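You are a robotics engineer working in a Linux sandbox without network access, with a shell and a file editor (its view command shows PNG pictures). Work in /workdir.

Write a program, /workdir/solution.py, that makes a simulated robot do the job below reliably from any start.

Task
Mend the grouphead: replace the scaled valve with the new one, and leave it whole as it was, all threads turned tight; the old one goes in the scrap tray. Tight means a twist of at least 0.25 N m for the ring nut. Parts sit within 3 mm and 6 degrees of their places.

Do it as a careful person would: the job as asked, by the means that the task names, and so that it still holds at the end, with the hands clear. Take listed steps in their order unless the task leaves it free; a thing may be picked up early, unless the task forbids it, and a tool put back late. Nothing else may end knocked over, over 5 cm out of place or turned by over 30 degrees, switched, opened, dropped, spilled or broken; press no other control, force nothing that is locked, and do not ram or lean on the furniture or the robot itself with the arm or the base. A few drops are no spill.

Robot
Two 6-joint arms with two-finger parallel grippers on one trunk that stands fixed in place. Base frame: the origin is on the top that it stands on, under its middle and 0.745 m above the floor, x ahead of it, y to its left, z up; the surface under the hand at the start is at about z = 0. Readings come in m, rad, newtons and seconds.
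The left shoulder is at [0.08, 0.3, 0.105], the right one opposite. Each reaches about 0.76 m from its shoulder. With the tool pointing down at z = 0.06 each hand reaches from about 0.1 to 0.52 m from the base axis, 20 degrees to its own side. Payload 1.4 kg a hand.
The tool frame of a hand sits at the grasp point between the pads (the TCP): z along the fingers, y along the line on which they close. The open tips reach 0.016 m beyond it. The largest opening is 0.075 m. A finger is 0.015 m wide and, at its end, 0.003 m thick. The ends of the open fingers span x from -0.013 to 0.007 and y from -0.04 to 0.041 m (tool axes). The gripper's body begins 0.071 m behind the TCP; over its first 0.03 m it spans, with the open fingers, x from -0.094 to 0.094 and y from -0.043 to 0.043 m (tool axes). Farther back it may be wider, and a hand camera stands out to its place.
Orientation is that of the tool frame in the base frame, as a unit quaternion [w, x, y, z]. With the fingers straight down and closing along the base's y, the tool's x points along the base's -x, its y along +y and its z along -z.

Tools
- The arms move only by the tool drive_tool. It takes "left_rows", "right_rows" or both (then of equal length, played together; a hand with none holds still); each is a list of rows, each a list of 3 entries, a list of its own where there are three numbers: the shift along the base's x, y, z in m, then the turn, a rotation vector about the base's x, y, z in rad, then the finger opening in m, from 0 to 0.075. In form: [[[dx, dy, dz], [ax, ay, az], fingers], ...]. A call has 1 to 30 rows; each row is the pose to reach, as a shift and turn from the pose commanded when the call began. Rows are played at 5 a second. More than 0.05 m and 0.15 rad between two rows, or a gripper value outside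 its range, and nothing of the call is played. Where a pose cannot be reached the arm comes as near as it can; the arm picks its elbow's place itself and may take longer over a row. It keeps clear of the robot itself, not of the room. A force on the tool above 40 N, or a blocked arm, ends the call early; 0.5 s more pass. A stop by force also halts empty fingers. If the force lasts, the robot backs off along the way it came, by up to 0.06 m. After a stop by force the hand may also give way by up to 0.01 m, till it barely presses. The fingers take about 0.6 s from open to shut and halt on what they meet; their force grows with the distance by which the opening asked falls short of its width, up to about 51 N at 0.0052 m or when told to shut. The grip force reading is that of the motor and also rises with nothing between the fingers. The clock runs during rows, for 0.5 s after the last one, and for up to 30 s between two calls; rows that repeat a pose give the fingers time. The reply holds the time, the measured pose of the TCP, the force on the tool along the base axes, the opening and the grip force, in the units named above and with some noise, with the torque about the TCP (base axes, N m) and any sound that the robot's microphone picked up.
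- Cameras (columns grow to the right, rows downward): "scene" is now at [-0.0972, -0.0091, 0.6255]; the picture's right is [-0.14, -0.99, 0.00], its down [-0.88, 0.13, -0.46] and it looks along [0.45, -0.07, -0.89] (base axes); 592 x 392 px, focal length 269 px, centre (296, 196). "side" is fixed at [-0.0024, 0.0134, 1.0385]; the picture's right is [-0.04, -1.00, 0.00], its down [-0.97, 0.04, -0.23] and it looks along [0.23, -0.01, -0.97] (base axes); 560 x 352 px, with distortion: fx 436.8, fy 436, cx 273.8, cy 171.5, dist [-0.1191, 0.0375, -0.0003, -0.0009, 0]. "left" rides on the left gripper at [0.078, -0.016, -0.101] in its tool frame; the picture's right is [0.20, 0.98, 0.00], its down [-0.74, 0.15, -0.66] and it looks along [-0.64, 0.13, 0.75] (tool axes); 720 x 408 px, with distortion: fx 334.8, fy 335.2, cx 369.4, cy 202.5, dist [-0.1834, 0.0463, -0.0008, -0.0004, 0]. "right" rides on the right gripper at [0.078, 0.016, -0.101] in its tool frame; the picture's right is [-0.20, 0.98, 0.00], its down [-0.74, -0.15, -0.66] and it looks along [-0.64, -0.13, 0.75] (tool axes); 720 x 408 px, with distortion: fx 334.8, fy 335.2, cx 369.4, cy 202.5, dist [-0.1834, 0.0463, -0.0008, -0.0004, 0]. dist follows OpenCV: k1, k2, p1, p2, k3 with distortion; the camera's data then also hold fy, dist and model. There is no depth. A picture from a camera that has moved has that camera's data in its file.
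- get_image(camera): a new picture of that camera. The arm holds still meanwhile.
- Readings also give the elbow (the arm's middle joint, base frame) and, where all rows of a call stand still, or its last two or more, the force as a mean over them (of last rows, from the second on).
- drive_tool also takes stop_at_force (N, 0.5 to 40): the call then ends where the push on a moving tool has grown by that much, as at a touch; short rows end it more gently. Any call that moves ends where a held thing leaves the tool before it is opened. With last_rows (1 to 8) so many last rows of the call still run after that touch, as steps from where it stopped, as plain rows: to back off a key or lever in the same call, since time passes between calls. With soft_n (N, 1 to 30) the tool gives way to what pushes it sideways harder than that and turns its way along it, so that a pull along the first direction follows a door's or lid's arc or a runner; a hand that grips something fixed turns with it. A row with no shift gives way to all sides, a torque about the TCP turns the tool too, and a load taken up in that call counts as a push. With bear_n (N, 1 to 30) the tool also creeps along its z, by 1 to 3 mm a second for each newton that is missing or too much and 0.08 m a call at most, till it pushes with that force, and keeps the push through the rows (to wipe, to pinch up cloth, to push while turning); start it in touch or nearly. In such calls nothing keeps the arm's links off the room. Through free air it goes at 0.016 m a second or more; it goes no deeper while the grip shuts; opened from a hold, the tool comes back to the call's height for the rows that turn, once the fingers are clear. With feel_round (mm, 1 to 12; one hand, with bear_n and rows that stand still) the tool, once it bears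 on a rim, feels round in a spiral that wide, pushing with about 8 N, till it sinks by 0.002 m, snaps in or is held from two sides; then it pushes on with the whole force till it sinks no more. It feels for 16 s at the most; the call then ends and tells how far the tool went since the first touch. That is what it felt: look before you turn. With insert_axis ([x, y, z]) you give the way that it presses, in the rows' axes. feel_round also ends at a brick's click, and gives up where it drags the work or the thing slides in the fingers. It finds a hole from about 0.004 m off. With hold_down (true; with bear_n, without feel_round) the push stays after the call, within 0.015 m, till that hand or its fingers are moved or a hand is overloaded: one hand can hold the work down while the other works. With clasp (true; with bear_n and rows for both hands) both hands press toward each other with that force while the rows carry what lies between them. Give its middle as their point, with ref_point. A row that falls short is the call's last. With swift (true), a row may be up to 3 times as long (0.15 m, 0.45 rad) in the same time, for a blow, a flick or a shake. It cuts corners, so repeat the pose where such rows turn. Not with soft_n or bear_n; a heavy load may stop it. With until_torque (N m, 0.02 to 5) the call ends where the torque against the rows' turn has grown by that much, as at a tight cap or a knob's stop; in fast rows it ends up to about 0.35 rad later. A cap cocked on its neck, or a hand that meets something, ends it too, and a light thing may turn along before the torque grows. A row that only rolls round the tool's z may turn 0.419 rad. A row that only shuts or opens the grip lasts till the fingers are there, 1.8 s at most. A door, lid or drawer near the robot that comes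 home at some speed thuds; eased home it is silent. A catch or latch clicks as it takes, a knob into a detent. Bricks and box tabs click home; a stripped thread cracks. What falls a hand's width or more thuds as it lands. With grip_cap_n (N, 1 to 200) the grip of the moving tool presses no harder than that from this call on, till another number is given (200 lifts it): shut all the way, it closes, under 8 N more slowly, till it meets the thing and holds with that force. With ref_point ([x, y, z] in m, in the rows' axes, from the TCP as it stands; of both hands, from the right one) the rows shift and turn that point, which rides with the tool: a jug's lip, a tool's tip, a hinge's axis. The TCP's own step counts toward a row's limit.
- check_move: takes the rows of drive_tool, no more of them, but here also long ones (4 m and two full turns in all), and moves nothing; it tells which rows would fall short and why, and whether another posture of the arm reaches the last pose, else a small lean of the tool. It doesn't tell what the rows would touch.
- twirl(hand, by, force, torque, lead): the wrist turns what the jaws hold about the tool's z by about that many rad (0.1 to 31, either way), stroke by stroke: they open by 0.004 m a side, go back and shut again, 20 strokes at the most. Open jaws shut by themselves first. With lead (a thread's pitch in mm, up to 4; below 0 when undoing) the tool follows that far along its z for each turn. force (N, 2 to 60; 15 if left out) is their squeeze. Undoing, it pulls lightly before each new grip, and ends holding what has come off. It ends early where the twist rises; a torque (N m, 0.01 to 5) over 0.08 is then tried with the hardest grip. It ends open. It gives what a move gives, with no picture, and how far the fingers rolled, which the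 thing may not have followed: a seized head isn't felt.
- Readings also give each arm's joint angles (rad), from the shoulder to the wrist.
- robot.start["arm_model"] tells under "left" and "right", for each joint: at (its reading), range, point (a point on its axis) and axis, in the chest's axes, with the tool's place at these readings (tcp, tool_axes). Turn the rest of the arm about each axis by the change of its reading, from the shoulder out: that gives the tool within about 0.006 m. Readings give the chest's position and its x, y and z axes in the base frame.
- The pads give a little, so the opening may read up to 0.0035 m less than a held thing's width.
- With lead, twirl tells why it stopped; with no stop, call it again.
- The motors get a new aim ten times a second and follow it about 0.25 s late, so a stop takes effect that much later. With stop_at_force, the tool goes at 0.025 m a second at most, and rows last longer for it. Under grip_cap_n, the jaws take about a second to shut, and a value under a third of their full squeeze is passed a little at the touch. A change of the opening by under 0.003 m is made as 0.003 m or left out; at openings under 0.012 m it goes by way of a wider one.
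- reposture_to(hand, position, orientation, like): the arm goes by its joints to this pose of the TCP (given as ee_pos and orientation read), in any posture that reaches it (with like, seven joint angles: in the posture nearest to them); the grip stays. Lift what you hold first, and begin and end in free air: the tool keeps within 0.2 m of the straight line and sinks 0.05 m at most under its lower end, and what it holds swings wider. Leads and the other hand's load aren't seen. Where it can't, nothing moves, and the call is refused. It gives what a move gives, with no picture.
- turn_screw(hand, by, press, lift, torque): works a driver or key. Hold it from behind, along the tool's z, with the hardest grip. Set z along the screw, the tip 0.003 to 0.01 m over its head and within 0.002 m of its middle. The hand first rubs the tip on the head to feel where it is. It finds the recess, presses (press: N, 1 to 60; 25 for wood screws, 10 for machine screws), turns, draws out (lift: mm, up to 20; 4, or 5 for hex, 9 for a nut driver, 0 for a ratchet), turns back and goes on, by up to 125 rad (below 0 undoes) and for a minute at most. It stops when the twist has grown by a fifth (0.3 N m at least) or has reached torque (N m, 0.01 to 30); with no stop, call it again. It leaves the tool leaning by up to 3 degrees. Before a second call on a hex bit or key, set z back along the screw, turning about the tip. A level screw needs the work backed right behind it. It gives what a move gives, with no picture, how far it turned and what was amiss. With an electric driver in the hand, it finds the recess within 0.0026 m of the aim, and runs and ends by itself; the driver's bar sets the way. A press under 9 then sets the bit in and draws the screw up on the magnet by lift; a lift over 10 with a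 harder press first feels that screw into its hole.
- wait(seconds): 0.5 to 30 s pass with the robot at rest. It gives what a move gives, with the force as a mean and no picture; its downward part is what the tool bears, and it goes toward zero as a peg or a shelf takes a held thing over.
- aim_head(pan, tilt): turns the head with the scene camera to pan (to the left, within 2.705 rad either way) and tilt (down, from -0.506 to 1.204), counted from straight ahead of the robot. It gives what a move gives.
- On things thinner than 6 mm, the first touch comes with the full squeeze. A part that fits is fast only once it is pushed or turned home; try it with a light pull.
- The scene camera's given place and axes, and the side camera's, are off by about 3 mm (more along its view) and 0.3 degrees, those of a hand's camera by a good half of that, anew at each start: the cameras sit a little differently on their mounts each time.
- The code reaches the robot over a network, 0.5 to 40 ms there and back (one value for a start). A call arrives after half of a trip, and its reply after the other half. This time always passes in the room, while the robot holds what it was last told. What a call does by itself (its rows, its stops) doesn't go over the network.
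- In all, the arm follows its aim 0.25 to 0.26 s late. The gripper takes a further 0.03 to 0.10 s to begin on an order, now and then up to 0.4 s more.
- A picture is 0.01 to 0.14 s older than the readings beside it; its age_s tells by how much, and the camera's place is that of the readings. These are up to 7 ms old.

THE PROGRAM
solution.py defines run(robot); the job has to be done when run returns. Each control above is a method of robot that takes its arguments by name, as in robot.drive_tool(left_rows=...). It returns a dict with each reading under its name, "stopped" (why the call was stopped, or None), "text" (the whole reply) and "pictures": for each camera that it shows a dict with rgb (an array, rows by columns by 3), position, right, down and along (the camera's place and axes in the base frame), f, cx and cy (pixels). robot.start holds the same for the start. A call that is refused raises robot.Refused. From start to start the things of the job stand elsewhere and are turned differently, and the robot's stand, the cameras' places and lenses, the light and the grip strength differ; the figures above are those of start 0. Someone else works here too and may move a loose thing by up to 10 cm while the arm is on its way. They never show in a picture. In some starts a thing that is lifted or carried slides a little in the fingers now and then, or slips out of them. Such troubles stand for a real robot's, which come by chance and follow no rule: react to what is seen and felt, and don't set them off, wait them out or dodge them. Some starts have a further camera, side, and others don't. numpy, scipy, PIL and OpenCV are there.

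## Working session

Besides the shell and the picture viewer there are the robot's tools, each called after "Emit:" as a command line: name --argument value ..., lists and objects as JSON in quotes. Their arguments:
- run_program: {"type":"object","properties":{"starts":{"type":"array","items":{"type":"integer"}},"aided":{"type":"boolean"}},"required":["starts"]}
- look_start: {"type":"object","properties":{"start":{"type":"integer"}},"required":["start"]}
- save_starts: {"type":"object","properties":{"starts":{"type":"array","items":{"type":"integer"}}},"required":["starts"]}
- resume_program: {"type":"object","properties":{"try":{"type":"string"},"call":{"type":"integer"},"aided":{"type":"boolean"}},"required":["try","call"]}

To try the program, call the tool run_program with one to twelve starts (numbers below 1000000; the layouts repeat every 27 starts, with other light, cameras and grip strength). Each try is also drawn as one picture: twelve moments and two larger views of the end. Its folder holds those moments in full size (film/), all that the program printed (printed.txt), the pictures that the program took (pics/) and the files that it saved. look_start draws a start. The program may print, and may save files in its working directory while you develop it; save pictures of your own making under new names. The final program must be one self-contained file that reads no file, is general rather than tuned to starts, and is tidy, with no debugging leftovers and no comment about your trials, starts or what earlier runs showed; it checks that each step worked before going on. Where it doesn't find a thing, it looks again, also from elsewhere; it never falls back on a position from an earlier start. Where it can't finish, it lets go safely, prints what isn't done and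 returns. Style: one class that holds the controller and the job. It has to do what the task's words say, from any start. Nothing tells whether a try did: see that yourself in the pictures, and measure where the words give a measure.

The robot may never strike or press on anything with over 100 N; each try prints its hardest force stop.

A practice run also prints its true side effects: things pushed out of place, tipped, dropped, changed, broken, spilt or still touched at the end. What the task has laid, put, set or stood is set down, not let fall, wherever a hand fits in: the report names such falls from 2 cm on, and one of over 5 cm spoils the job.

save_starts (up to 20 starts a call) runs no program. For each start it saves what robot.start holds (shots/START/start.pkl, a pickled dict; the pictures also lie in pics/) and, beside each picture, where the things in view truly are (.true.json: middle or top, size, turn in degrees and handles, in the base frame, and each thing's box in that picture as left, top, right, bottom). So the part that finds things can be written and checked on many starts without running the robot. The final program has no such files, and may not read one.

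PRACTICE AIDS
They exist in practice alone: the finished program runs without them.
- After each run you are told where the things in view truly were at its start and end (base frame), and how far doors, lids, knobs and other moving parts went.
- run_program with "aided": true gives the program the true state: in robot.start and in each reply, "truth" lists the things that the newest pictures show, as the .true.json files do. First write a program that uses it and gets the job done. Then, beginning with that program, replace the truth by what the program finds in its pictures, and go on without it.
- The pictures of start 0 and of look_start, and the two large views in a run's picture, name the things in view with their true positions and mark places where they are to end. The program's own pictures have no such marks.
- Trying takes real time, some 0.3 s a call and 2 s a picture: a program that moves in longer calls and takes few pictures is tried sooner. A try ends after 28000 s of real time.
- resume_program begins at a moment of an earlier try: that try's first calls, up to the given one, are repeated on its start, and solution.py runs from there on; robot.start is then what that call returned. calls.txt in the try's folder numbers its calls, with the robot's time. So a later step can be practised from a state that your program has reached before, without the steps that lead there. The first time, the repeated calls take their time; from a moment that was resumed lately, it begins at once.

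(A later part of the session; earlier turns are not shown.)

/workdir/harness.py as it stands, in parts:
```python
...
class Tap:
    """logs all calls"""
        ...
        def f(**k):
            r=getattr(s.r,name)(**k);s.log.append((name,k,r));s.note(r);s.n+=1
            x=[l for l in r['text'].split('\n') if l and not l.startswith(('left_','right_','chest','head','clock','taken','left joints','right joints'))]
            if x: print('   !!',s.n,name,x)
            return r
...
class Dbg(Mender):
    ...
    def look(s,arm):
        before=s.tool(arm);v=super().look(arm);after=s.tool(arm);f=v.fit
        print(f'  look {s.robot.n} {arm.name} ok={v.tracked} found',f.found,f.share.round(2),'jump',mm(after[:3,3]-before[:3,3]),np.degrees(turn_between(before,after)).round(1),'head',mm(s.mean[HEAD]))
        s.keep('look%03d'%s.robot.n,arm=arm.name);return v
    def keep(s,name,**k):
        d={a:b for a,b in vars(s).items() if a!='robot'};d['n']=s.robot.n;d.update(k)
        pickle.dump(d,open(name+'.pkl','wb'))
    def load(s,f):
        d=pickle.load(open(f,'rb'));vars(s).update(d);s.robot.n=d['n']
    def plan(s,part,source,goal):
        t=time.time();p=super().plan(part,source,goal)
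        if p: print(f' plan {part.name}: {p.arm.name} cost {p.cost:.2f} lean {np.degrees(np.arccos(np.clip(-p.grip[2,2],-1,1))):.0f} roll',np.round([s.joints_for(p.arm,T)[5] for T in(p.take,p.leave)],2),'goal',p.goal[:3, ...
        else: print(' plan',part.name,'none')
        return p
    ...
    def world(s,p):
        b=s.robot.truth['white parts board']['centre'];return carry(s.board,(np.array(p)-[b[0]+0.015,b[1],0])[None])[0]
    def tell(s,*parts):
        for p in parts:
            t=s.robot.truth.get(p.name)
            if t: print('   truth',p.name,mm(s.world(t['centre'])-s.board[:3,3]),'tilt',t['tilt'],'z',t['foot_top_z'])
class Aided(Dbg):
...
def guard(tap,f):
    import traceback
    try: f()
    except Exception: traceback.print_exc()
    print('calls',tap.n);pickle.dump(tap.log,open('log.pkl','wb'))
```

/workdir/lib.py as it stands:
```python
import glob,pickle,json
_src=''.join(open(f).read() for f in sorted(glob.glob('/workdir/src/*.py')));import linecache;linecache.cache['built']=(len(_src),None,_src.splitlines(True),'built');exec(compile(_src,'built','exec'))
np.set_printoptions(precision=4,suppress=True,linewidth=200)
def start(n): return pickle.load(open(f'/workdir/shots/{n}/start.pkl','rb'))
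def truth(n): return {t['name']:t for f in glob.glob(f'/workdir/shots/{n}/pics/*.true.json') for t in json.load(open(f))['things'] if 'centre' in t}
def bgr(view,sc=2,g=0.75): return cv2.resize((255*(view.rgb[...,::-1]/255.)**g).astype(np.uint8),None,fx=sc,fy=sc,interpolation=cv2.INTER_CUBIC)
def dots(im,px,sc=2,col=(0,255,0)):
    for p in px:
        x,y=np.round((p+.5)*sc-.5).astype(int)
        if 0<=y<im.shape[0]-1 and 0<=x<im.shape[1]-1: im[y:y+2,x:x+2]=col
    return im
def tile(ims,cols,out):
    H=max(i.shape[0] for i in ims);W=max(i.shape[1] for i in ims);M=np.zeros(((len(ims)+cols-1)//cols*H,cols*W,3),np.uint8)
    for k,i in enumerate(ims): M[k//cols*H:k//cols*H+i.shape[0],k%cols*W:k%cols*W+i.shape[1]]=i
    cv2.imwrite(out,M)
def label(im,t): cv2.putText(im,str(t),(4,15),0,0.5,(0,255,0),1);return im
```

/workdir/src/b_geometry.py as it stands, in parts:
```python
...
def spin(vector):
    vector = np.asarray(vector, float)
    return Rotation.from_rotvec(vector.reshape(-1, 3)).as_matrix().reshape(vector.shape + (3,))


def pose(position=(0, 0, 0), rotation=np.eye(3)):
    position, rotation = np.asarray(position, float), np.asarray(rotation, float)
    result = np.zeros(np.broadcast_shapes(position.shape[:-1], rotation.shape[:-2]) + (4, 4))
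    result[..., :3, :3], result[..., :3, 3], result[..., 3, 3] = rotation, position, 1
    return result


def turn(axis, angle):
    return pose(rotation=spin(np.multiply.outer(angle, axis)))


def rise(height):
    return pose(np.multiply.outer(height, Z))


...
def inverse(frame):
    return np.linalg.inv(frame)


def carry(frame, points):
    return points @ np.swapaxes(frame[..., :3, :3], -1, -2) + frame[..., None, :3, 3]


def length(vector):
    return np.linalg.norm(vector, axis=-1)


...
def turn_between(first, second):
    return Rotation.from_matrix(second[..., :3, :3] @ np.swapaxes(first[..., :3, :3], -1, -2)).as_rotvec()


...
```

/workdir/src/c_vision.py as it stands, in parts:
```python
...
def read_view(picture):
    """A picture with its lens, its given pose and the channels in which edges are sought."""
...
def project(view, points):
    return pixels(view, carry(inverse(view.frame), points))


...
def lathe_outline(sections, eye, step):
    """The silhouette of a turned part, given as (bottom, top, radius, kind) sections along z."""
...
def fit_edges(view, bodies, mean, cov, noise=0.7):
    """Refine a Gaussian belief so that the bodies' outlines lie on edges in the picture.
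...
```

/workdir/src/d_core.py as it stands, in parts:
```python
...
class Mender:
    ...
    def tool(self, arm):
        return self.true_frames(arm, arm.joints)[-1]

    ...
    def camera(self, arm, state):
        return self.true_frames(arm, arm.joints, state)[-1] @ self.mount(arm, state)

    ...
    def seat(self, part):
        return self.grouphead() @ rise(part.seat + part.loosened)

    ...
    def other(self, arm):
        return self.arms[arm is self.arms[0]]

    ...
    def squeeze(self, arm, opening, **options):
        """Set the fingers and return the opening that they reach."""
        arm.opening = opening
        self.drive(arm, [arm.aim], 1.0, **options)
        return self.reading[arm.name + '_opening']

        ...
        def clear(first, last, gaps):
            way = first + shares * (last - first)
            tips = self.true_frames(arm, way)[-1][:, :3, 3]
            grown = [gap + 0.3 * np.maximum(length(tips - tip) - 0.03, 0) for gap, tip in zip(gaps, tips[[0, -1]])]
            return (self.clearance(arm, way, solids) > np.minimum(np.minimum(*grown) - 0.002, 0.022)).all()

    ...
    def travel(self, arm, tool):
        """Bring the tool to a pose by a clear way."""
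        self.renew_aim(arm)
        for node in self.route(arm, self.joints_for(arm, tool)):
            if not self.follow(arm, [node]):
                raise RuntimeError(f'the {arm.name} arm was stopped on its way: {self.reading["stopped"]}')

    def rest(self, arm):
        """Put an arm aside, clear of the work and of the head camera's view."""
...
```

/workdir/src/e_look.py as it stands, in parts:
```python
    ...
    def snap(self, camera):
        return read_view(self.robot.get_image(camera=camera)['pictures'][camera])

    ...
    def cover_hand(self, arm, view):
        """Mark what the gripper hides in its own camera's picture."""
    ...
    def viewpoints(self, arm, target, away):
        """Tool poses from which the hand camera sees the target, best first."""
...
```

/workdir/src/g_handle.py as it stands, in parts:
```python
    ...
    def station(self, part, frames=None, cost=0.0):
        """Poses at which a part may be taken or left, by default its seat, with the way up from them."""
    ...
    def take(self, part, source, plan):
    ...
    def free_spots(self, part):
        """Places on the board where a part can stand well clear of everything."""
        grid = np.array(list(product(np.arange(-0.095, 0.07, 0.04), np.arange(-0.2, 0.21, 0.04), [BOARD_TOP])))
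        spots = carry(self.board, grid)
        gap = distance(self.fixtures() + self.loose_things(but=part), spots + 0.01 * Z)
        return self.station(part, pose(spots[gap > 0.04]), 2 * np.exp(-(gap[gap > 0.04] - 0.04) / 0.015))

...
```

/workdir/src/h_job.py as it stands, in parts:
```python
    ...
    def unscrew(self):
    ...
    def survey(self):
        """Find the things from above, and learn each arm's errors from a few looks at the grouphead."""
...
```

View /workdir/tmp/m.png

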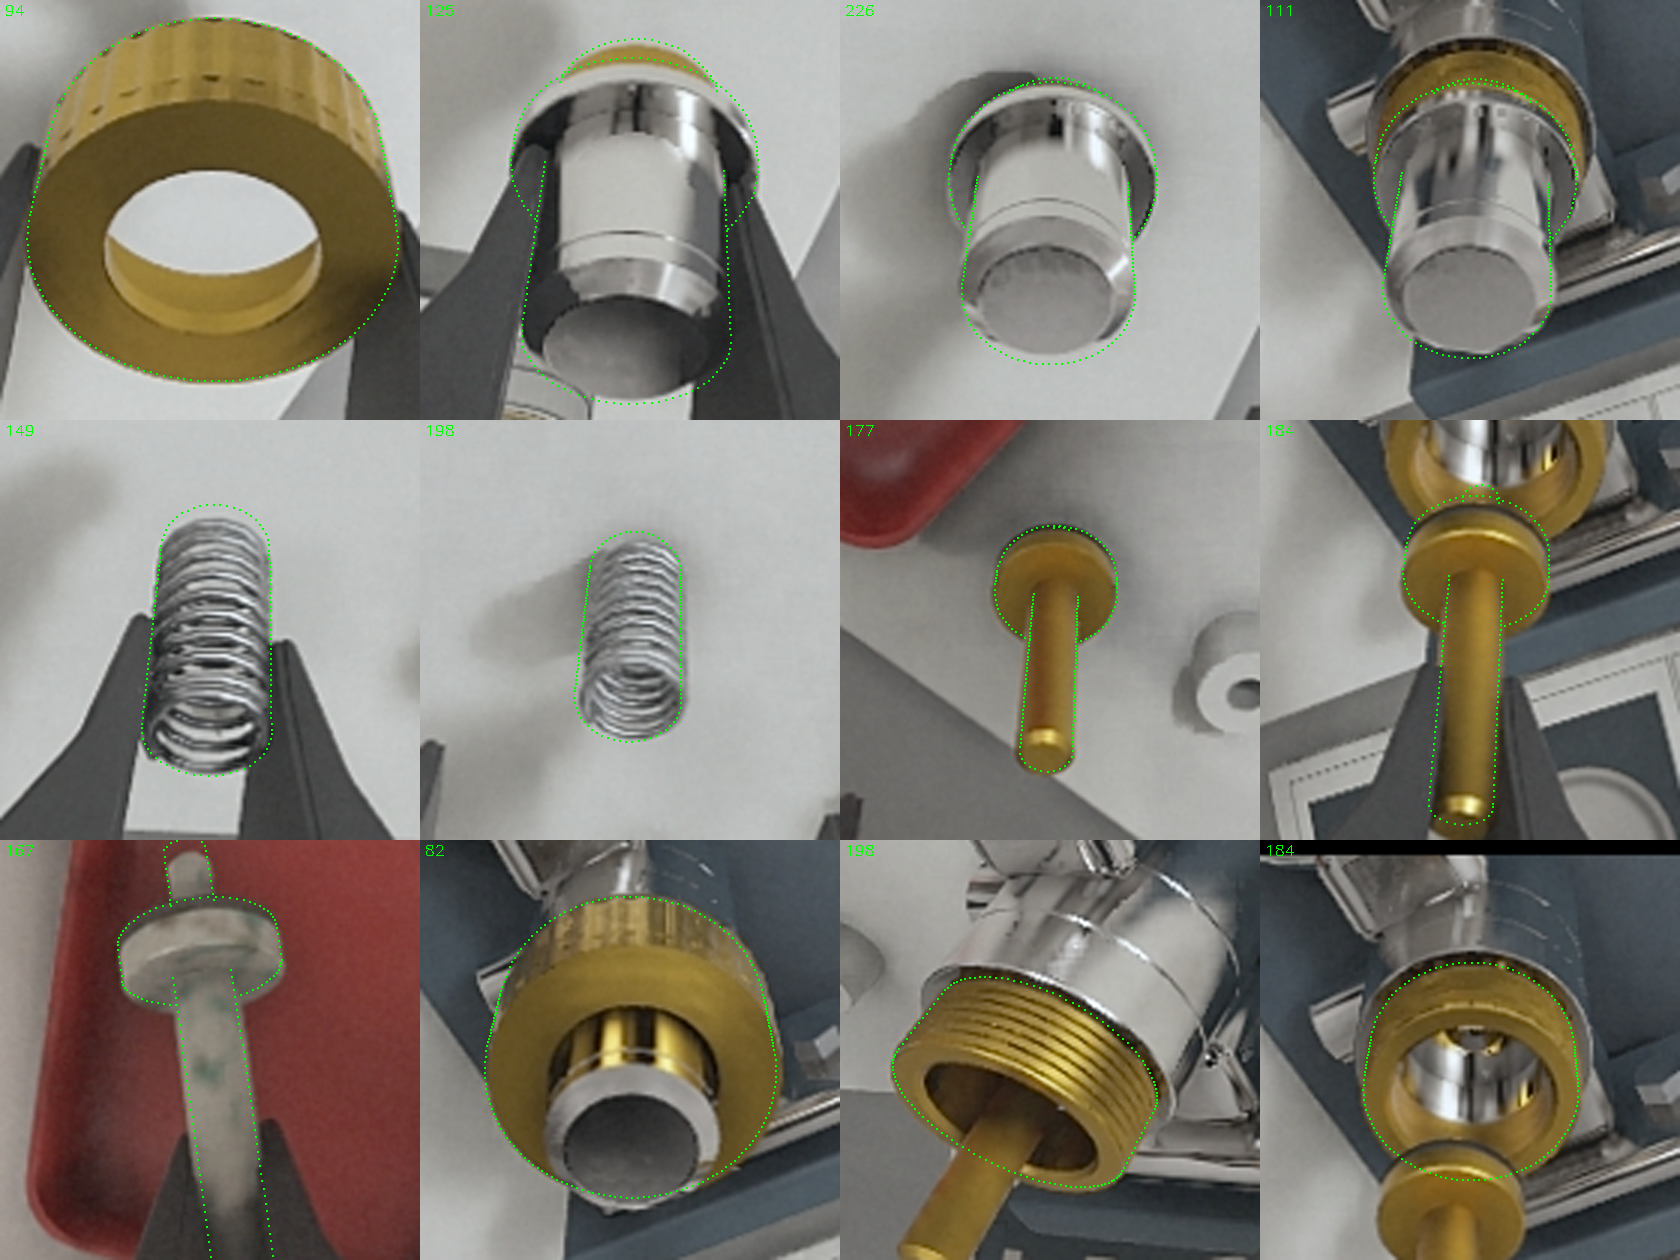

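```bash
cd /workdir; cat > solution.py <<'E'
import sys;sys.path.insert(0,'/workdir')
from harness import *
def run(robot):
    tap=Tap(robot);m=Aided(tap);rnd=np.random.default_rng(int(abs(robot.start['left_ee_pos'][0]*1e5+robot.start['right_ee_pos'][1]*1e4)))
    def scene():
        for a in m.arms: m.rest(a)
        m.snap('scene');m.keep('look%03d'%tap.n,arm='scene')
    def job():
        m.survey();scene();m.unscrew()
        for p in(m.nut,m.cover,m.spring,m.old_valve):
            src=m.station(p);goal=m.free_spots(p);plan=m.plan(p,src,goal);m.take(p,src,plan);arm=plan.arm
            T=m.tool(arm);T2=T.copy();T2[:2,3]+=rnd.uniform(0.3,0.9)*(plan.leave-T)[:2,3]
            if rnd.random()<0.5: T2[1,3]=2*T[1,3]-T2[1,3]
            try: m.travel(arm,T2)
            except RuntimeError as e: print(e)
            m.look(arm);m.squeeze(arm,p.width+0.008);arm.held=None;tap.wait(seconds=2);m.look(arm);m.tell(p)
        scene()
        for p in m.parts:
            m.tell(p);t=m.world(tap.truth[p.name]['centre'])
            for arm in sorted(m.arms,key=lambda a:length(a.chain.offsets[0]-t)):
                taken=[]
                for away in(0.22,0.17):
                    tools=[x for x in m.viewpoints(arm,t,away) if all(length(turn_between(x,o))>0.9 for o in taken)]
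                    if tools: m.rest(m.other(arm));arm.opening=OPEN;m.travel(arm,tools[0]);m.look(arm);taken.append(tools[0])
                if taken: break
    guard(tap,job)
E
```

```text
(no output)
```

Emit:
run_program --starts '[2,5,7,21]' --aided true

```text
start 2: the program ran to its end; ended at 321 s after 160 calls; force stops 0; side effects: group old valve was dropped, not set down; picture: runs/018_start2/film.png
truly, at the start (base frame, m): new valve middle [0.41, -0.05, 0.017], turned -146.0 degrees; valve cover middle [0.3, 0.125, 0.108], turned -90.0 degrees; ring nut middle [0.3, 0.125, 0.096], turned -90.0 degrees; scrap tray top [0.256, -0.009, 0.016], turned 88.0 degrees; grouphead leaflet middle [0.544, 0.22, 0.133], turned -85.0 degrees; spare grouphead middle [0.278, 0.125, 0.055], turned -90.0 degrees; white parts board middle [0.285, 0.125, 0.014], turned -90.0 degrees; scrap tray middle [0.256, -0.009, 0.023], turned -92.0 degrees
truly, at the end (base frame, m): new valve middle [0.41, -0.049, 0.017], turned -138.0 degrees; valve spring middle [0.322, 0.004, 0.02], turned -78.0 degrees; valve cover middle [0.43, -0.106, 0.016], turned -31.0 degrees; ring nut middle [0.279, 0.06, 0.04], turned 160.0 degrees; scaled valve middle [0.335, -0.106, 0.021], turned -163.0 degrees; scrap tray top [0.256, -0.009, 0.016], turned 88.0 degrees; scrap tray middle [0.256, -0.009, 0.023], turned -92.0 degrees; spare grouphead middle [0.277, 0.125, 0.055], turned -90.0 degrees; white parts board middle [0.285, 0.125, 0.014], turned -90.0 degrees; grouphead leaflet middle [0.544, 0.22, 0.133], turned -85.0 degrees
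.  -0.1  0. ] head [ 0.4  0.6 -1.3]
   truth valve cover [ 129.6 -231.2   16. ] tilt 99 z [-0.01, 0.042]
 plan valve spring: left cost 0.37 lean 5 roll [-0.05  0.05] goal [0.2864 0.329  0.012 ] 0.4s
  look 117 left ok=True found [73. 86.] [1.   0.75] jump [-0.5 -1.   0.2] [ 0.  -0.  -0.3] head [ 0.3  0.7 -3.1]
  settle 118 n=1 miss [ 1.   0.1 -0.1]
  settle 119 n=1 miss [ 0.1 -0.6  0.4]
  look 123 left ok=True found [52. 88.] [1.   0.85] jump [ 0.2  0.4 -0.3] [ 0.1  0.1 -0.1] head [ 0.4  0.5 -0.4]
  look 126 left ok=True found [60. 87.] [0.98 0.86] jump [-0.1 -0.2  0. ] [ 0. -0.  0.] head [0.4 0.5 0.3]
   truth valve spring [  21.8 -121.    20. ] tilt 90 z [0.01, 0.031]
 plan scaled valve: left cost 0.38 lean 5 roll [-0.04  0.05] goal [0.2864 0.329  0.012 ] 0.4s
  look 128 left ok=True found [74. 85.] [1.   0.76] jump [-0.4 -0.6  0.3] [ 0.1 -0.1 -0.3] head [ 0.3  0.7 -2.1]
  settle 129 n=1 miss [-0.   0.1 -0.3]
  settle 130 n=1 miss [0.3 0.1 1.4]
  look 134 left ok=True found [48. 23.] [0.98 0.92] jump [-1.2  0.5 -1.7] [ 0.4  0.1 -0.1] head [ 0.4  0.6 -2.1]
  look 137 left ok=True found [53. 23.] [0.96 0.88] jump [-0.1 -0.2 -0.1] [ 0.  -0.1 -0. ] head [ 0.3  0.6 -1.7]
   truth scaled valve [  34.6 -231.1   21. ] tilt 100 z [0.0, 0.041]
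   truth ring nut [-21.1 -65.   40. ] tilt 16 z [0.022, 0.057]
  look 142 left ok=True found [65. 97.] [0.97 0.88] jump [ 0.5 -0.3  0. ] [ 0.1  0.1 -0.1] head [-0.2  0.2  0.3]
   truth valve cover [ 129.6 -231.2   16. ] tilt 99 z [-0.01, 0.042]
  look 146 right ok=True found [53. 30.] [0.84 0.94] jump [-3.  -7.7  1.1] [ 1.1 -0.4 -0.6] head [-0.2  0.2  0.5]
  look 148 right ok=True found [40. 10.] [0.85 0.91] jump [ 2.1 -0.4  0.6] [ 0.4 -0.1 -0.3] head [0.4 0.3 2. ]
   truth valve spring [  21.8 -121.    20. ] tilt 90 z [0.01, 0.031]
  look 151 left ok=True found [56. 68.] [0.98 0.78] jump [ 0.1  0.4 -0.3] [ 0.1 -0.  -0.1] head [0.1 0.4 3.3]
   truth scaled valve [  34.6 -231.1   21. ] tilt 100 z [0.0, 0.041]
  look 154 right ok=True found [55. 29.] [0.9  0.94] jump [-0.4 -0.4  0.4] [-0.1 -0.2 -0.2] head [0.1 0.4 0.5]
  look 156 right ok=True found [39.  1.] [0.67 1.  ] jump [-0.3 -0.8 -0.1] [ 0.   0.  -0.3] head [0.1 0.3 0.2]
   truth new valve [ 109.7 -174.2   17. ] tilt 115 z [-0.008, 0.042]
  look 158 right ok=True found [41. 47.] [0.87 0.9 ] jump [-0.3  1.6  0.1] [-0.1 -0.2  0.2] head [ 0.   0.3 -0.3]
  look 160 right ok=True found [38.  0.] [0.95 0.  ] jump [-0.7  0.9  0.1] [0.  0.1 0.3] head [-0.   0.3 -0.5]
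calls 160

start 5: the program ran to its end; ended at 288 s after 152 calls; force stops 0; side effects: group old valve was dropped, not set down; picture: runs/018_start5/film.png
truly, at the start (base frame, m): new valve middle [0.438, -0.079, 0.009], turned 60.0 degrees; valve cover middle [0.3, 0.075, 0.108], turned -90.0 degrees; ring nut middle [0.3, 0.075, 0.096], turned -90.0 degrees; scrap tray top [0.23, -0.09, 0.016], turned 90.0 degrees; grouphead leaflet middle [0.553, 0.143, 0.133], turned -87.0 degrees; spare grouphead middle [0.278, 0.075, 0.055], turned -90.0 degrees; white parts board middle [0.285, 0.075, 0.014], turned -90.0 degrees; scrap tray middle [0.23, -0.09, 0.023], turned -90.0 degrees
truly, at the end (base frame, m): new valve middle [0.438, -0.079, 0.009], turned 60.0 degrees; valve spring middle [0.244, 0.19, 0.02], turned -108.0 degrees; valve cover middle [0.307, 0.173, 0.028], turned 15.0 degrees; ring nut middle [0.257, 0.241, 0.022], turned -51.0 degrees; scaled valve middle [0.297, -0.08, 0.021], turned 19.0 degrees; scrap tray top [0.23, -0.09, 0.016], turned 90.0 degrees; scrap tray middle [0.23, -0.09, 0.023], turned -90.0 degrees; spare grouphead middle [0.277, 0.075, 0.055], turned -90.0 degrees; white parts board middle [0.285, 0.075, 0.014], turned -90.0 degrees; grouphead leaflet middle [0.553, 0.143, 0.133], turned -87.0 degrees
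   0.2 -1.5]
   truth valve cover [-17.9  94.   28. ] tilt 99 z [0.007, 0.05]
 plan valve spring: left cost 0.43 lean 9 roll [ 0.07 -0.33] goal [0.2465 0.2711 0.012 ] 0.3s
  look 110 left ok=True found [71. 87.] [1.   0.81] jump [ 1.   1.1 -0.1] [ 0.  -0.1  0.1] head [ 0.1  0.5 -1.6]
  settle 111 n=1 miss [-0.4 -1.6  1. ]
  settle 112 n=1 miss [-0.5  0.3  0.4]
  look 116 left ok=True found [92. 71.] [1.   0.88] jump [-0.1 -0.9  0.3] [-0.  -0.1 -0.2] head [ 0.3  0.3 -1. ]
  look 119 left ok=True found [95. 96.] [0.99 0.92] jump [-0.  -0.1  0.1] [ 0. -0.  0.] head [ 0.2  0.  -0.6]
   truth valve spring [-55.9 115.   20. ] tilt 90 z [0.012, 0.028]
 plan scaled valve: left cost 0.44 lean 9 roll [ 0.07 -0.33] goal [0.2465 0.2711 0.012 ] 0.3s
  look 121 left ok=True found [71. 92.] [1.   0.83] jump [ 0.4  0.9 -0.2] [ 0. -0.  0.] head [ 0.1  0.4 -1.4]
  settle 122 n=1 miss [-0.5  0.7  0.9]
  settle 124 n=2 miss [ 0.2 -0.8  0.8]
  look 128 left ok=True found [50. 19.] [1. 1.] jump [ 0.1  0.1 -1.8] [ 0.4 -0.1 -0.3] head [-0.   0.4 -1.6]
   !! 129 drive_tool ['heard: thud']
  look 131 left ok=True found [55. 18.] [1.   0.95] jump [-0.1 -0.3 -0. ] [ 0.  -0.1  0. ] head [-0.1  0.4 -1.2]
   truth scaled valve [  -3.1 -155.    21. ] tilt 99 z [0.004, 0.038]
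   truth ring nut [-42.9 166.   22. ] tilt 0 z [0.012, 0.031]
  look 136 left ok=True found [66. 51.] [1.   0.91] jump [ 0.6 -1.1  0.2] [-0.4 -0.2  0.1] head [ 0.3 -0.1  0.4]
  look 139 left ok=True found [35. 32.] [0.9  0.97] jump [ 0.5 -0.7  0.2] [-0.1  0.  -0.2] head [ 0.1 -0.   3.4]
   truth valve cover [ 7.1 98.  28. ] tilt 99 z [0.007, 0.05]
  look 141 left ok=True found [55. 68.] [0.98 1.  ] jump [0.4 0.2 0.4] [ 0.1 -0.   0.2] head [ 0.1 -0.4  1.3]
  look 143 left ok=True found [31. 36.] [1.   0.84] jump [0.3 0.7 0.6] [-0.1 -0.1  0.2] head [ 0.1 -0.5  2.6]
   truth valve spring [-55.9 115.   20. ] tilt 90 z [0.012, 0.028]
  look 145 left ok=True found [70. 76.] [0.96 0.99] jump [ 1.1 -1.6  0.5] [-0.4 -0.2 -0.1] head [ 0.5 -0.6  3.3]
  look 147 left ok=True found [22. 41.] [0.85 0.68] jump [-0.4 -1.3 -0.4] [ 0.2  0.1 -0.2] head [-0.8 -0.1  4. ]
   truth scaled valve [  -3.1 -155.    21. ] tilt 99 z [0.004, 0.038]
  look 150 right ok=True found [73. 62.] [0.91 1.  ] jump [1.5 1.9 0.1] [ 0.2 -0.3 -0.3] head [-0.3  0.   2.8]
   truth new valve [ 137.9 -154.1    9. ] tilt 99 z [-0.011, 0.029]
  look 152 right ok=True found [56. 38.] [0.95 0.95] jump [-0.4  2.   1.2] [ 0.3 -0.1  0.2] head [-0.2 -0.1  1. ]
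calls 152

start 7: the program ran to its end; ended at 289 s after 154 calls; force stops 0; side effects: group old valve was dropped, not set down; picture: runs/018_start7/film.png
truly, at the start (base frame, m): new valve middle [0.384, -0.05, 0.043], turned -158.0 degrees; valve cover middle [0.35, 0.125, 0.108], turned -90.0 degrees; ring nut middle [0.35, 0.125, 0.096], turned -90.0 degrees; scrap tray top [0.28, -0.04, 0.016], turned 90.0 degrees; spare grouphead middle [0.328, 0.125, 0.055], turned -90.0 degrees; white parts board middle [0.335, 0.125, 0.014], turned -90.0 degrees; grouphead leaflet middle [0.602, 0.215, 0.133], turned -85.0 degrees; scrap tray middle [0.28, -0.04, 0.023], turned -90.0 degrees
truly, at the end (base frame, m): new valve middle [0.384, -0.05, 0.043], turned -158.0 degrees; valve spring middle [0.328, 0.248, 0.02], turned -8.0 degrees; valve cover middle [0.324, 0.21, 0.035], turned -89.0 degrees; ring nut middle [0.274, 0.283, 0.022], turned -89.0 degrees; scaled valve middle [0.287, 0.032, 0.021], turned 56.0 degrees; scrap tray top [0.28, -0.04, 0.016], turned 90.0 degrees; scrap tray middle [0.28, -0.04, 0.023], turned -90.0 degrees; spare grouphead middle [0.327, 0.125, 0.055], turned -90.0 degrees; white parts board middle [0.335, 0.125, 0.014], turned -90.0 degrees; grouphead leaflet middle [0.602, 0.215, 0.133], turned -85.0 degrees
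39 lean 9 roll [ 0.04 -0.06] goal [0.2984 0.3253 0.012 ] 0.2s
  look 105 left ok=True found [71. 93.] [0.96 0.83] jump [ 0.2 -0.1 -0.2] [-0.1  0.  -0.1] head [ 0.3  0.1 -1.6]
  settle 106 n=1 miss [-0.2 -0.3  0.6]
  settle 110 n=4 miss [-0.5  0.4 -0.7]
  look 114 left ok=True found [68. 69.] [0.97 0.83] jump [ 0.  -0.6  0.4] [ 0.1 -0.1 -0.2] head [ 0.2  0.2 -2.8]
  look 117 left ok=True found [74. 83.] [0.97 0.85] jump [-0.3 -0.2  0. ] [-0.1  0.   0. ] head [ 0.1  0.  -4.1]
   truth valve spring [-21.6 123.1  20. ] tilt 90 z [0.01, 0.031]
 plan scaled valve: left cost 0.41 lean 9 roll [ 0.04 -0.06] goal [0.2984 0.3253 0.012 ] 0.1s
  look 119 left ok=True found [ 71. 100.] [0.97 0.89] jump [ 0.6  0.4 -0.4] [-0.   0.   0.1] head [ 0.1  0.  -2. ]
  settle 120 n=1 miss [ 0.5  0.  -1.1]
  settle 123 n=3 miss [0.  0.8 0.4]
  look 127 left ok=True found [ 61. 110.] [1.   0.95] jump [-0.2 -0.1 -0.7] [ 0.1  0.1 -0.1] head [ 0.1  0.1 -0.3]
   !! 128 drive_tool ['heard: thud']
  look 130 left ok=True found [ 62. 108.] [1.   0.95] jump [ 0.1 -0.   0.1] [ 0. -0. -0.] head [0.1 0.2 0.1]
   truth scaled valve [-63.3 -92.8  21. ] tilt 99 z [0.001, 0.041]
   truth ring nut [-75.5 158.2  22. ] tilt 0 z [0.012, 0.031]
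  look 134 left ok=True found [51. 82.] [1.   0.85] jump [ 0.4 -0.8  0.9] [-0.2 -0.2 -0.1] head [0.1 0.  0.3]
  look 136 left ok=True found [71. 28.] [1.   0.62] jump [ 0.6 -0.5 -0.2] [-0.2 -0.1  0.3] head [0.4 0.  1.5]
   truth valve cover [-24.7  85.1  35. ] tilt 0 z [0.012, 0.058]
  look 138 left ok=True found [62. 81.] [0.95 0.99] jump [ 1.1 -0.4  0.1] [-0.  -0.2 -0. ] head [ 0.4 -0.4 -0.8]
  look 141 left ok=True found [22. 66.] [0.73 0.74] jump [ 0.2 -1.   0.3] [ 0.  -0.2 -0.2] head [ 0.2 -0.4  0.7]
   truth valve spring [-21.6 123.1  20. ] tilt 90 z [0.01, 0.031]
  look 143 left ok=True found [59. 79.] [0.95 0.98] jump [ 1.3 -0.6  0.4] [-0.2 -0.2  0.2] head [ 0.4 -0.4  0.7]
  look 145 left ok=True found [42. 45.] [0.89 0.88] jump [-0.8 -1.6  1.2] [-0.4 -0.1 -0.3] head [ 0.6 -0.5 -3.3]
   truth scaled valve [-63.3 -92.8  21. ] tilt 99 z [0.001, 0.041]
  look 148 left ok=True found [ 55. 128.] [1.  0.9] jump [ 0.9  0.1 -1.7] [ 0.3 -0.   0.1] head [ 0.4 -0.  -0.1]
   truth new valve [  33.4 -175.1   43. ] tilt 0 z [0.012, 0.074]
  look 152 right ok=True found [62. 65.] [0.89 0.97] jump [3.6 0.2 1.5] [ 0.3 -0.2 -0.5] head [ 0.3  0.2 -0.4]
  look 154 right ok=True found [54. 20.] [0.98 0.91] jump [1.2 1.9 0.9] [ 0.3 -0.3  0.2] head [-0.2  0.4  0.6]
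calls 154

start 21: the program ran to its end; ended at 313 s after 169 calls; force stops 0; side effects: group old valve was dropped, not set down; picture: runs/018_start21/film.png
truly, at the start (base frame, m): new valve middle [0.38, -0.194, 0.009], turned 76.0 degrees; valve cover middle [0.35, 0.125, 0.108], turned -90.0 degrees; ring nut middle [0.35, 0.125, 0.096], turned -90.0 degrees; scrap tray top [0.28, -0.04, 0.016], turned 90.0 degrees; spare grouphead middle [0.328, 0.125, 0.055], turned -90.0 degrees; white parts board middle [0.335, 0.125, 0.014], turned -90.0 degrees; grouphead leaflet middle [0.608, 0.232, 0.133], turned -92.0 degrees; scrap tray middle [0.28, -0.04, 0.023], turned -90.0 degrees
truly, at the end (base frame, m): new valve middle [0.38, -0.194, 0.009], turned 76.0 degrees; valve spring middle [0.308, 0.276, 0.031], turned -91.0 degrees; valve cover middle [0.365, 0.016, 0.028], turned 177.0 degrees; ring nut middle [0.272, -0.036, 0.026], turned 170.0 degrees; scaled valve middle [0.333, 0.252, 0.021], turned 41.0 degrees; scrap tray top [0.28, -0.04, 0.016], turned 90.0 degrees; scrap tray middle [0.28, -0.04, 0.023], turned -90.0 degrees; spare grouphead middle [0.327, 0.125, 0.055], turned -90.0 degrees; white parts board middle [0.335, 0.125, 0.014], turned -90.0 degrees; grouphead leaflet middle [0.608, 0.232, 0.133], turned -92.0 degrees
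-1.  -1.6  0.1] [ 0.  -0.  -0.3] head [ 0.5  0.6 -1.5]
  settle 120 n=2 miss [-0.2  0.3 -1.7]
  settle 123 n=3 miss [-0.6  0.6 -0.3]
  look 127 left ok=True found [ 77. 115.] [0.99 0.91] jump [ 0.8 -1.8  1.1] [-0.1 -0.3 -0.3] head [ 0.4  0.4 -2.3]
   !! 128 drive_tool ['heard: thud']
  look 130 left ok=True found [ 81. 105.] [0.99 0.9 ] jump [-0.1 -0.2 -0. ] [-0.   0.   0.1] head [ 0.3  0.2 -2. ]
   truth valve spring [-42.3 150.9  31. ] tilt 0 z [0.012, 0.05]
 plan scaled valve: left cost 0.36 lean 5 roll [0.   0.01] goal [0.2906 0.3224 0.012 ] 0.3s
  look 132 left ok=True found [76. 97.] [1.   0.84] jump [ 0.5  0.4 -0.2] [ 0.  -0.   0.1] head [ 0.3  0.1 -1.8]
  settle 134 n=2 miss [-0.7  0.3  0.4]
  settle 136 n=2 miss [ 0.2 -0.2 -0.6]
  look 140 left ok=True found [80. 66.] [1.   0.81] jump [-0.1 -1.2  0.4] [-0.  -0.1 -0.3] head [ 0.3  0.5 -3.1]
  look 143 left ok=True found [81. 87.] [1.   0.87] jump [-0.   0.1 -0. ] [-0. -0. -0.] head [ 0.3  0.5 -3.2]
   truth scaled valve [-17.2 127.   21. ] tilt 99 z [0.004, 0.038]
   truth ring nut [ -77.7 -161.1   26. ] tilt 180 z [0.016, 0.035]
  look 147 right ok=True found [65. 33.] [0.98 0.85] jump [ 0.3  0.6 -1.2] [ 0.1  0.  -0.4] head [ 0.3  0.7 -4.2]
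  look 149 right ok=True found [28. 37.] [1. 1.] jump [2.1 1.4 1.3] [ 0.6 -0.2 -0.2] head [ 0.1  0.7 -2. ]
   truth valve cover [  15.2 -109.    28. ] tilt 99 z [0.0, 0.056]
  look 153 left ok=True found [ 60. 100.] [1.   0.88] jump [ 0.4  1.2 -1.1] [ 0.3  0.1 -0.1] head [-0.   0.5 -1. ]
  look 155 left ok=True found [50. 37.] [0.83 0.97] jump [ 0.7  0.6 -0.9] [ 0.  -0.   0.2] head [-0.   0.5  0.7]
   truth valve spring [-42.3 150.9  31. ] tilt 0 z [0.012, 0.05]
  look 158 left ok=True found [49. 60.] [0.92 0.9 ] jump [ 2.1 -2.2  0.8] [-0.3 -0.5 -0.3] head [-0.1  0.5 -1.3]
  look 160 left ok=True found [55. 40.] [1. 1.] jump [ 0.7 -0.3  0.7] [-0.2 -0.3  0.3] head [-0.4 -0.  -1.2]
   truth scaled valve [-17.2 127.   21. ] tilt 99 z [0.004, 0.038]
  look 162 left ok=True found [65. 75.] [1. 1.] jump [ 1.4 -2.   0.9] [-0.2 -0.2 -0.3] head [ 0.1 -0.   0.2]
  look 164 left ok=True found [35. 32.] [0.85 0.97] jump [ 0.6 -0.7  1.4] [-0.1 -0.2 -0.1] head [ 0.  -0.2 -0.3]
   truth new valve [  30.6 -318.9    9. ] tilt 99 z [-0.009, 0.027]
  look 167 right ok=True found [24. 44.] [0.96 0.86] jump [0.3 0.4 0.8] [ 0.3 -0.2 -0.4] head [-0.1 -0.1 -0.8]
  look 169 right ok=True found [26.  0.] [0.93 0.  ] jump [-1.1  0.7  1.7] [ 0.1 -0.3  0.2] head [-0.2 -0.1 -0.7]
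calls 169
```

```bash
cd /workdir; cat > rep.py <<'E'
from harness import *
_logs={}
def rdir(run): return glob.glob('/workdir/runs/%03d_start%s'%(run if isinstance(run,tuple) else (run,'*')))[0]
def log(run):
    if run not in _logs:
        if len(_logs)>1: _logs.clear()
        _logs[run]=pickle.load(open(rdir(run)+'/log.pkl','rb'))
    return _logs[run]
def looks(run): return sorted(int(f[-7:-4]) for f in glob.glob(rdir(run)+'/look*.pkl'))
def state(run,n,cls=Mender):
    d=pickle.load(open(rdir(run)+f'/look{n:03d}.pkl','rb'));m=cls.__new__(cls);vars(m).update(d)
    for p,spec in zip(m.parts,(NUT,COVER,SPRING,OLD_VALVE,NEW_VALVE)): vars(p).update(spec)
    r=log(run)[n][2];v=read_view(r['pictures'][d['arm']]);arm=None
    if d['arm']!='scene':
        arm=m.arms[d['arm']=='right'];m.cover_hand(arm,v);v.frame=m.camera(arm,m.mean)
    m.truth={t['name']:t for x in log(run)[:n+1] for t in x[2].get('truth',[]) or [] if 'centre' in t}
    return m,arm,v
def world(m,p):
    b=m.truth['white parts board']['centre'];return carry(m.board,(np.array(p)-[b[0]+0.015,b[1],0])[None])[0]
def where(m,arm,part):
    return m.tool(arm)@arm.in_hand if arm.held is part else m.seat(part) if part.fitted else part.frame
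def crop(v,c,sc,half):
    x0,y0=np.round(c).astype(int)-half
    im=np.pad(v.rgb,((300,300),(300,300),(0,0)))[y0+300:y0+300+2*half,x0+300:x0+300+2*half]
    return bgr(Record(rgb=im),sc),np.array([x0,y0])
def zoom(v,frame,sections,sc=5,half=70,draw=True):
    im,o=crop(v,project(v,carry(frame,np.array([[0,0,sections[-1][1]/2]])))[0],sc,half)
    if draw:
        e=lathe_outline(sections,(inverse(frame)@v.frame)[:3,3],0.001);dots(im,project(v,carry(frame,e[:,:3]))-o,sc)
    return im
E
python - <<'E'
from rep import *
ims=[]
for s in(2,5,7,21):
    run=(18,s);sc=[n for n in looks(run) if 'scene' in log(run)[n][2]['pictures']]
    m,arm,v=state(run,sc[-1]);c=project(v,m.board[:3,3][None])[0].round().astype(int)
    ims.append(label(bgr(Record(rgb=v.rgb[max(0,c[1]-70):c[1]+80,max(0,c[0]-130):c[0]+170]),3),s))
tile(ims,2,'tmp/m.png')
E
```

```text
(no output)
```

View /workdir/tmp/m.png

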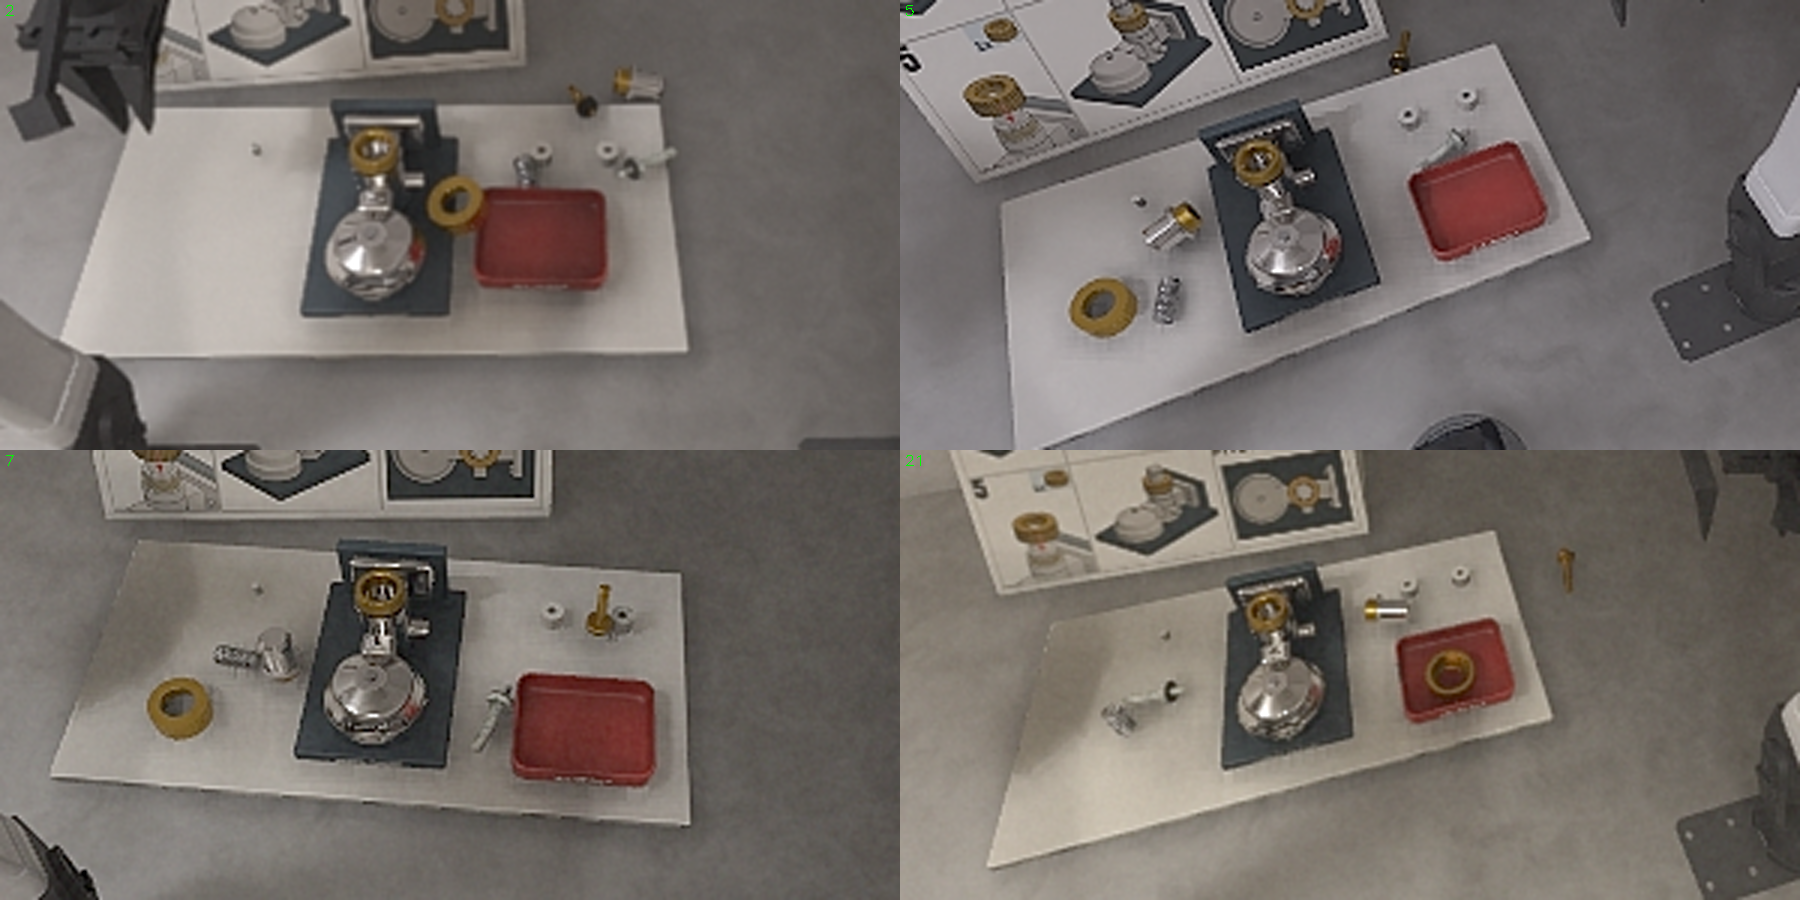

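```bash
cd /workdir; cat >> rep.py <<'E'
def cases():
    """(run, look, part index) for the close views of fallen parts"""
    import re
    for s in(2,5,7,21):
        run=(18,s);L=open(rdir(run)+'/printed.txt').read().split('\n');k=[i for i,l in enumerate(L) if 'truth ring nut' in l][-1];p=-1
        for l in L[k:]:
            if 'truth' in l: p+=1
            if 'look' in l: yield run,int(l.split()[1]),p
E
python - <<'E'
from rep import *
ims=[]
for run,n,k in cases():
    m,arm,v=state(run,n);t=m.truth[m.parts[k].name]
    ims.append(label(crop(v,project(v,world(m,t['centre'])[None])[0],2,62)[0],f"{run[1]}/{n} {t['tilt']}"))
tile(ims,7,'tmp/m.png')
E
```

```text
(no output)
```

View /workdir/tmp/m.png

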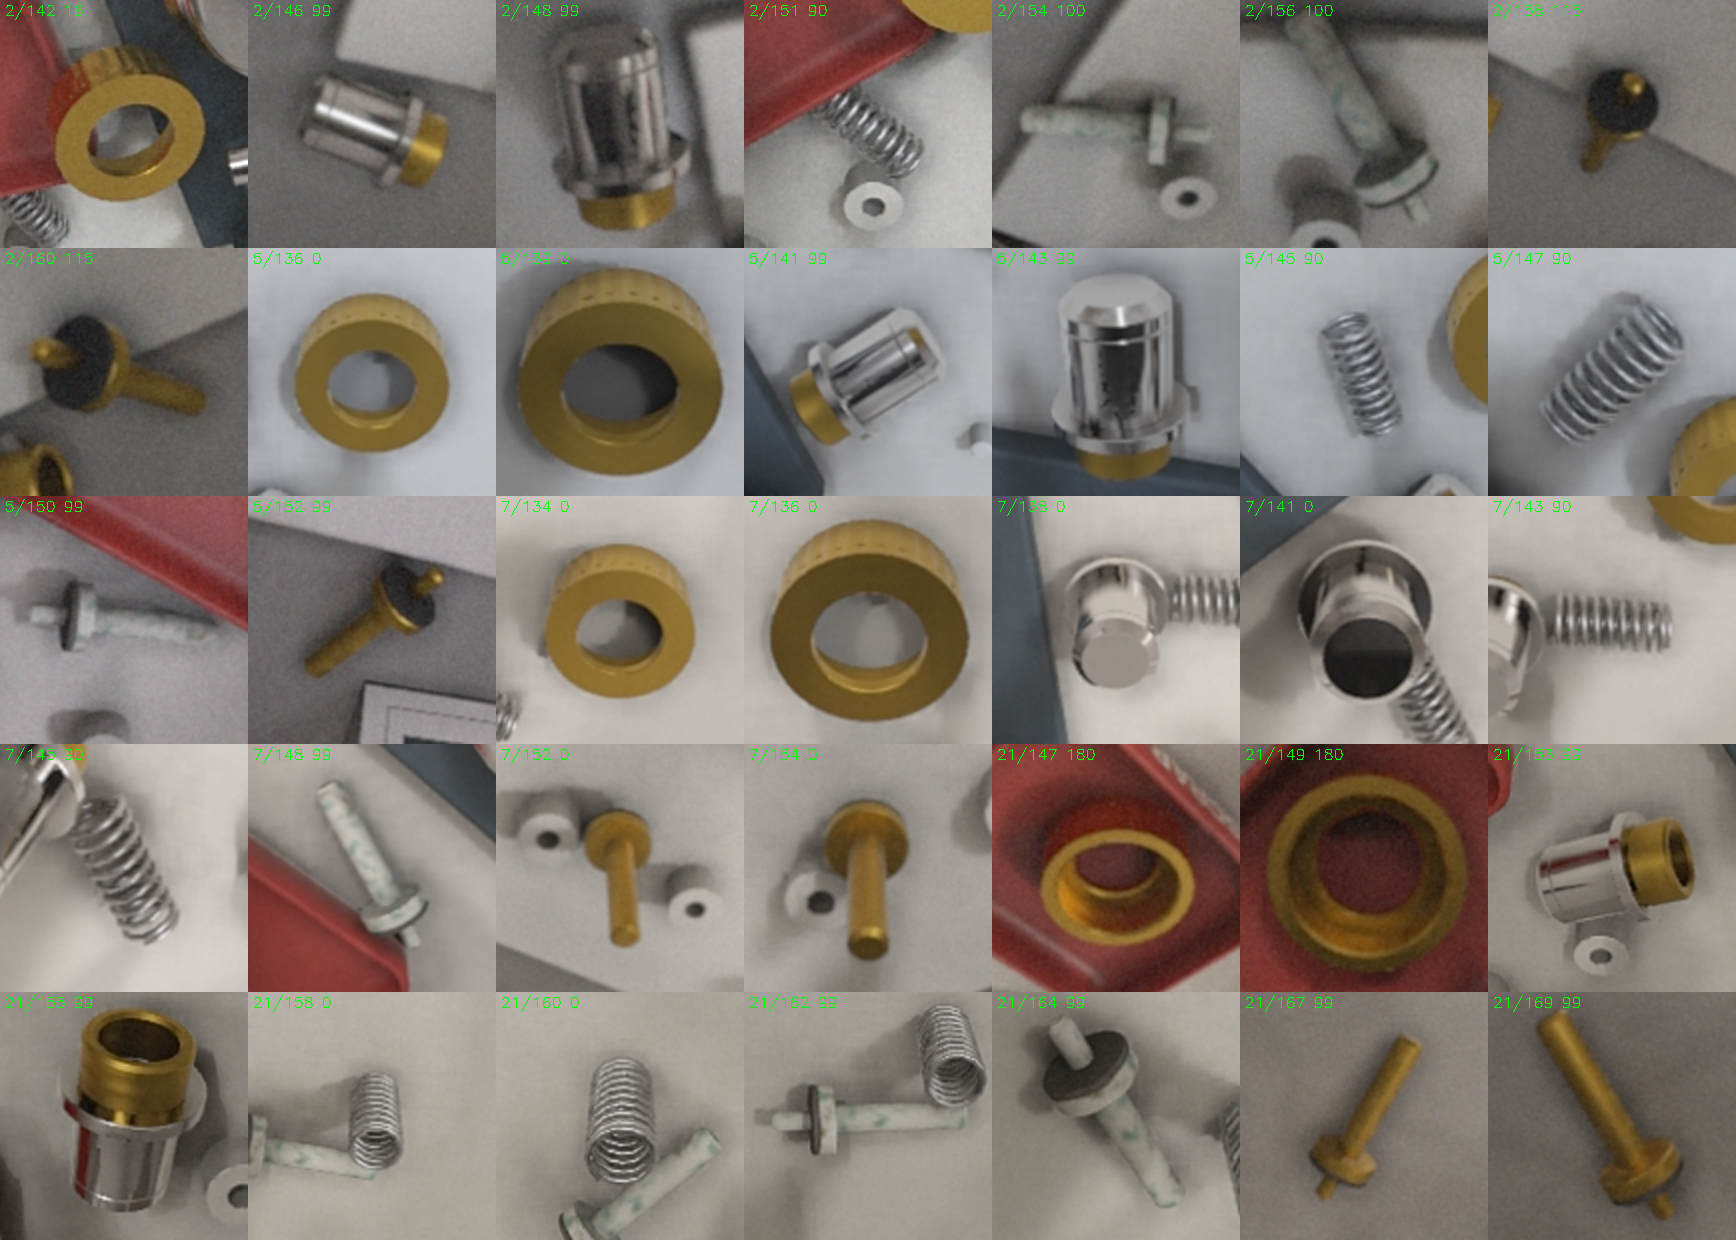

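```bash
cd /workdir; python - <<'E'
from rep import *
# refine section sizes on side views, with a free pose
from scipy.optimize import minimize
ims=[]
for run,n,k,sc,half in(((18,2),146,1,6,48),((18,21),153,1,6,48),((18,2),148,1,4,72),((18,21),162,3,5,58),((18,21),169,4,4,72),((18,5),147,2,5,58)):
    m,arm,v=state(run,n);p=m.parts[k];t=m.truth[p.name];c=world(m,t['centre']);best=None
    for h in np.arange(12)*np.pi/6:
        R=(turn(Z,h)@turn(Y,np.radians(t['tilt'])))[:3,:3];H=rise(-p.sections[-1][1]/2)
        pl=lambda s:pose(c+s[...,:3],spin(s[...,3:])@R)@H
        f=fit_edges(v,[(lambda s:inverse(v.frame)@pl(s),lambda e:lathe_outline(p.sections,e,0.002))],np.zeros(6),np.diag([.002,.002,.0005,.01,.01,.25])**2)
        if best is None or f.strength[0]>best[0]: best=f.strength[0],pl(f.mean)
    ims.append(zoom(v,best[1],p.sections,sc,half))
tile(ims,3,'tmp/m.png')
E
```

```text
(no output)
```

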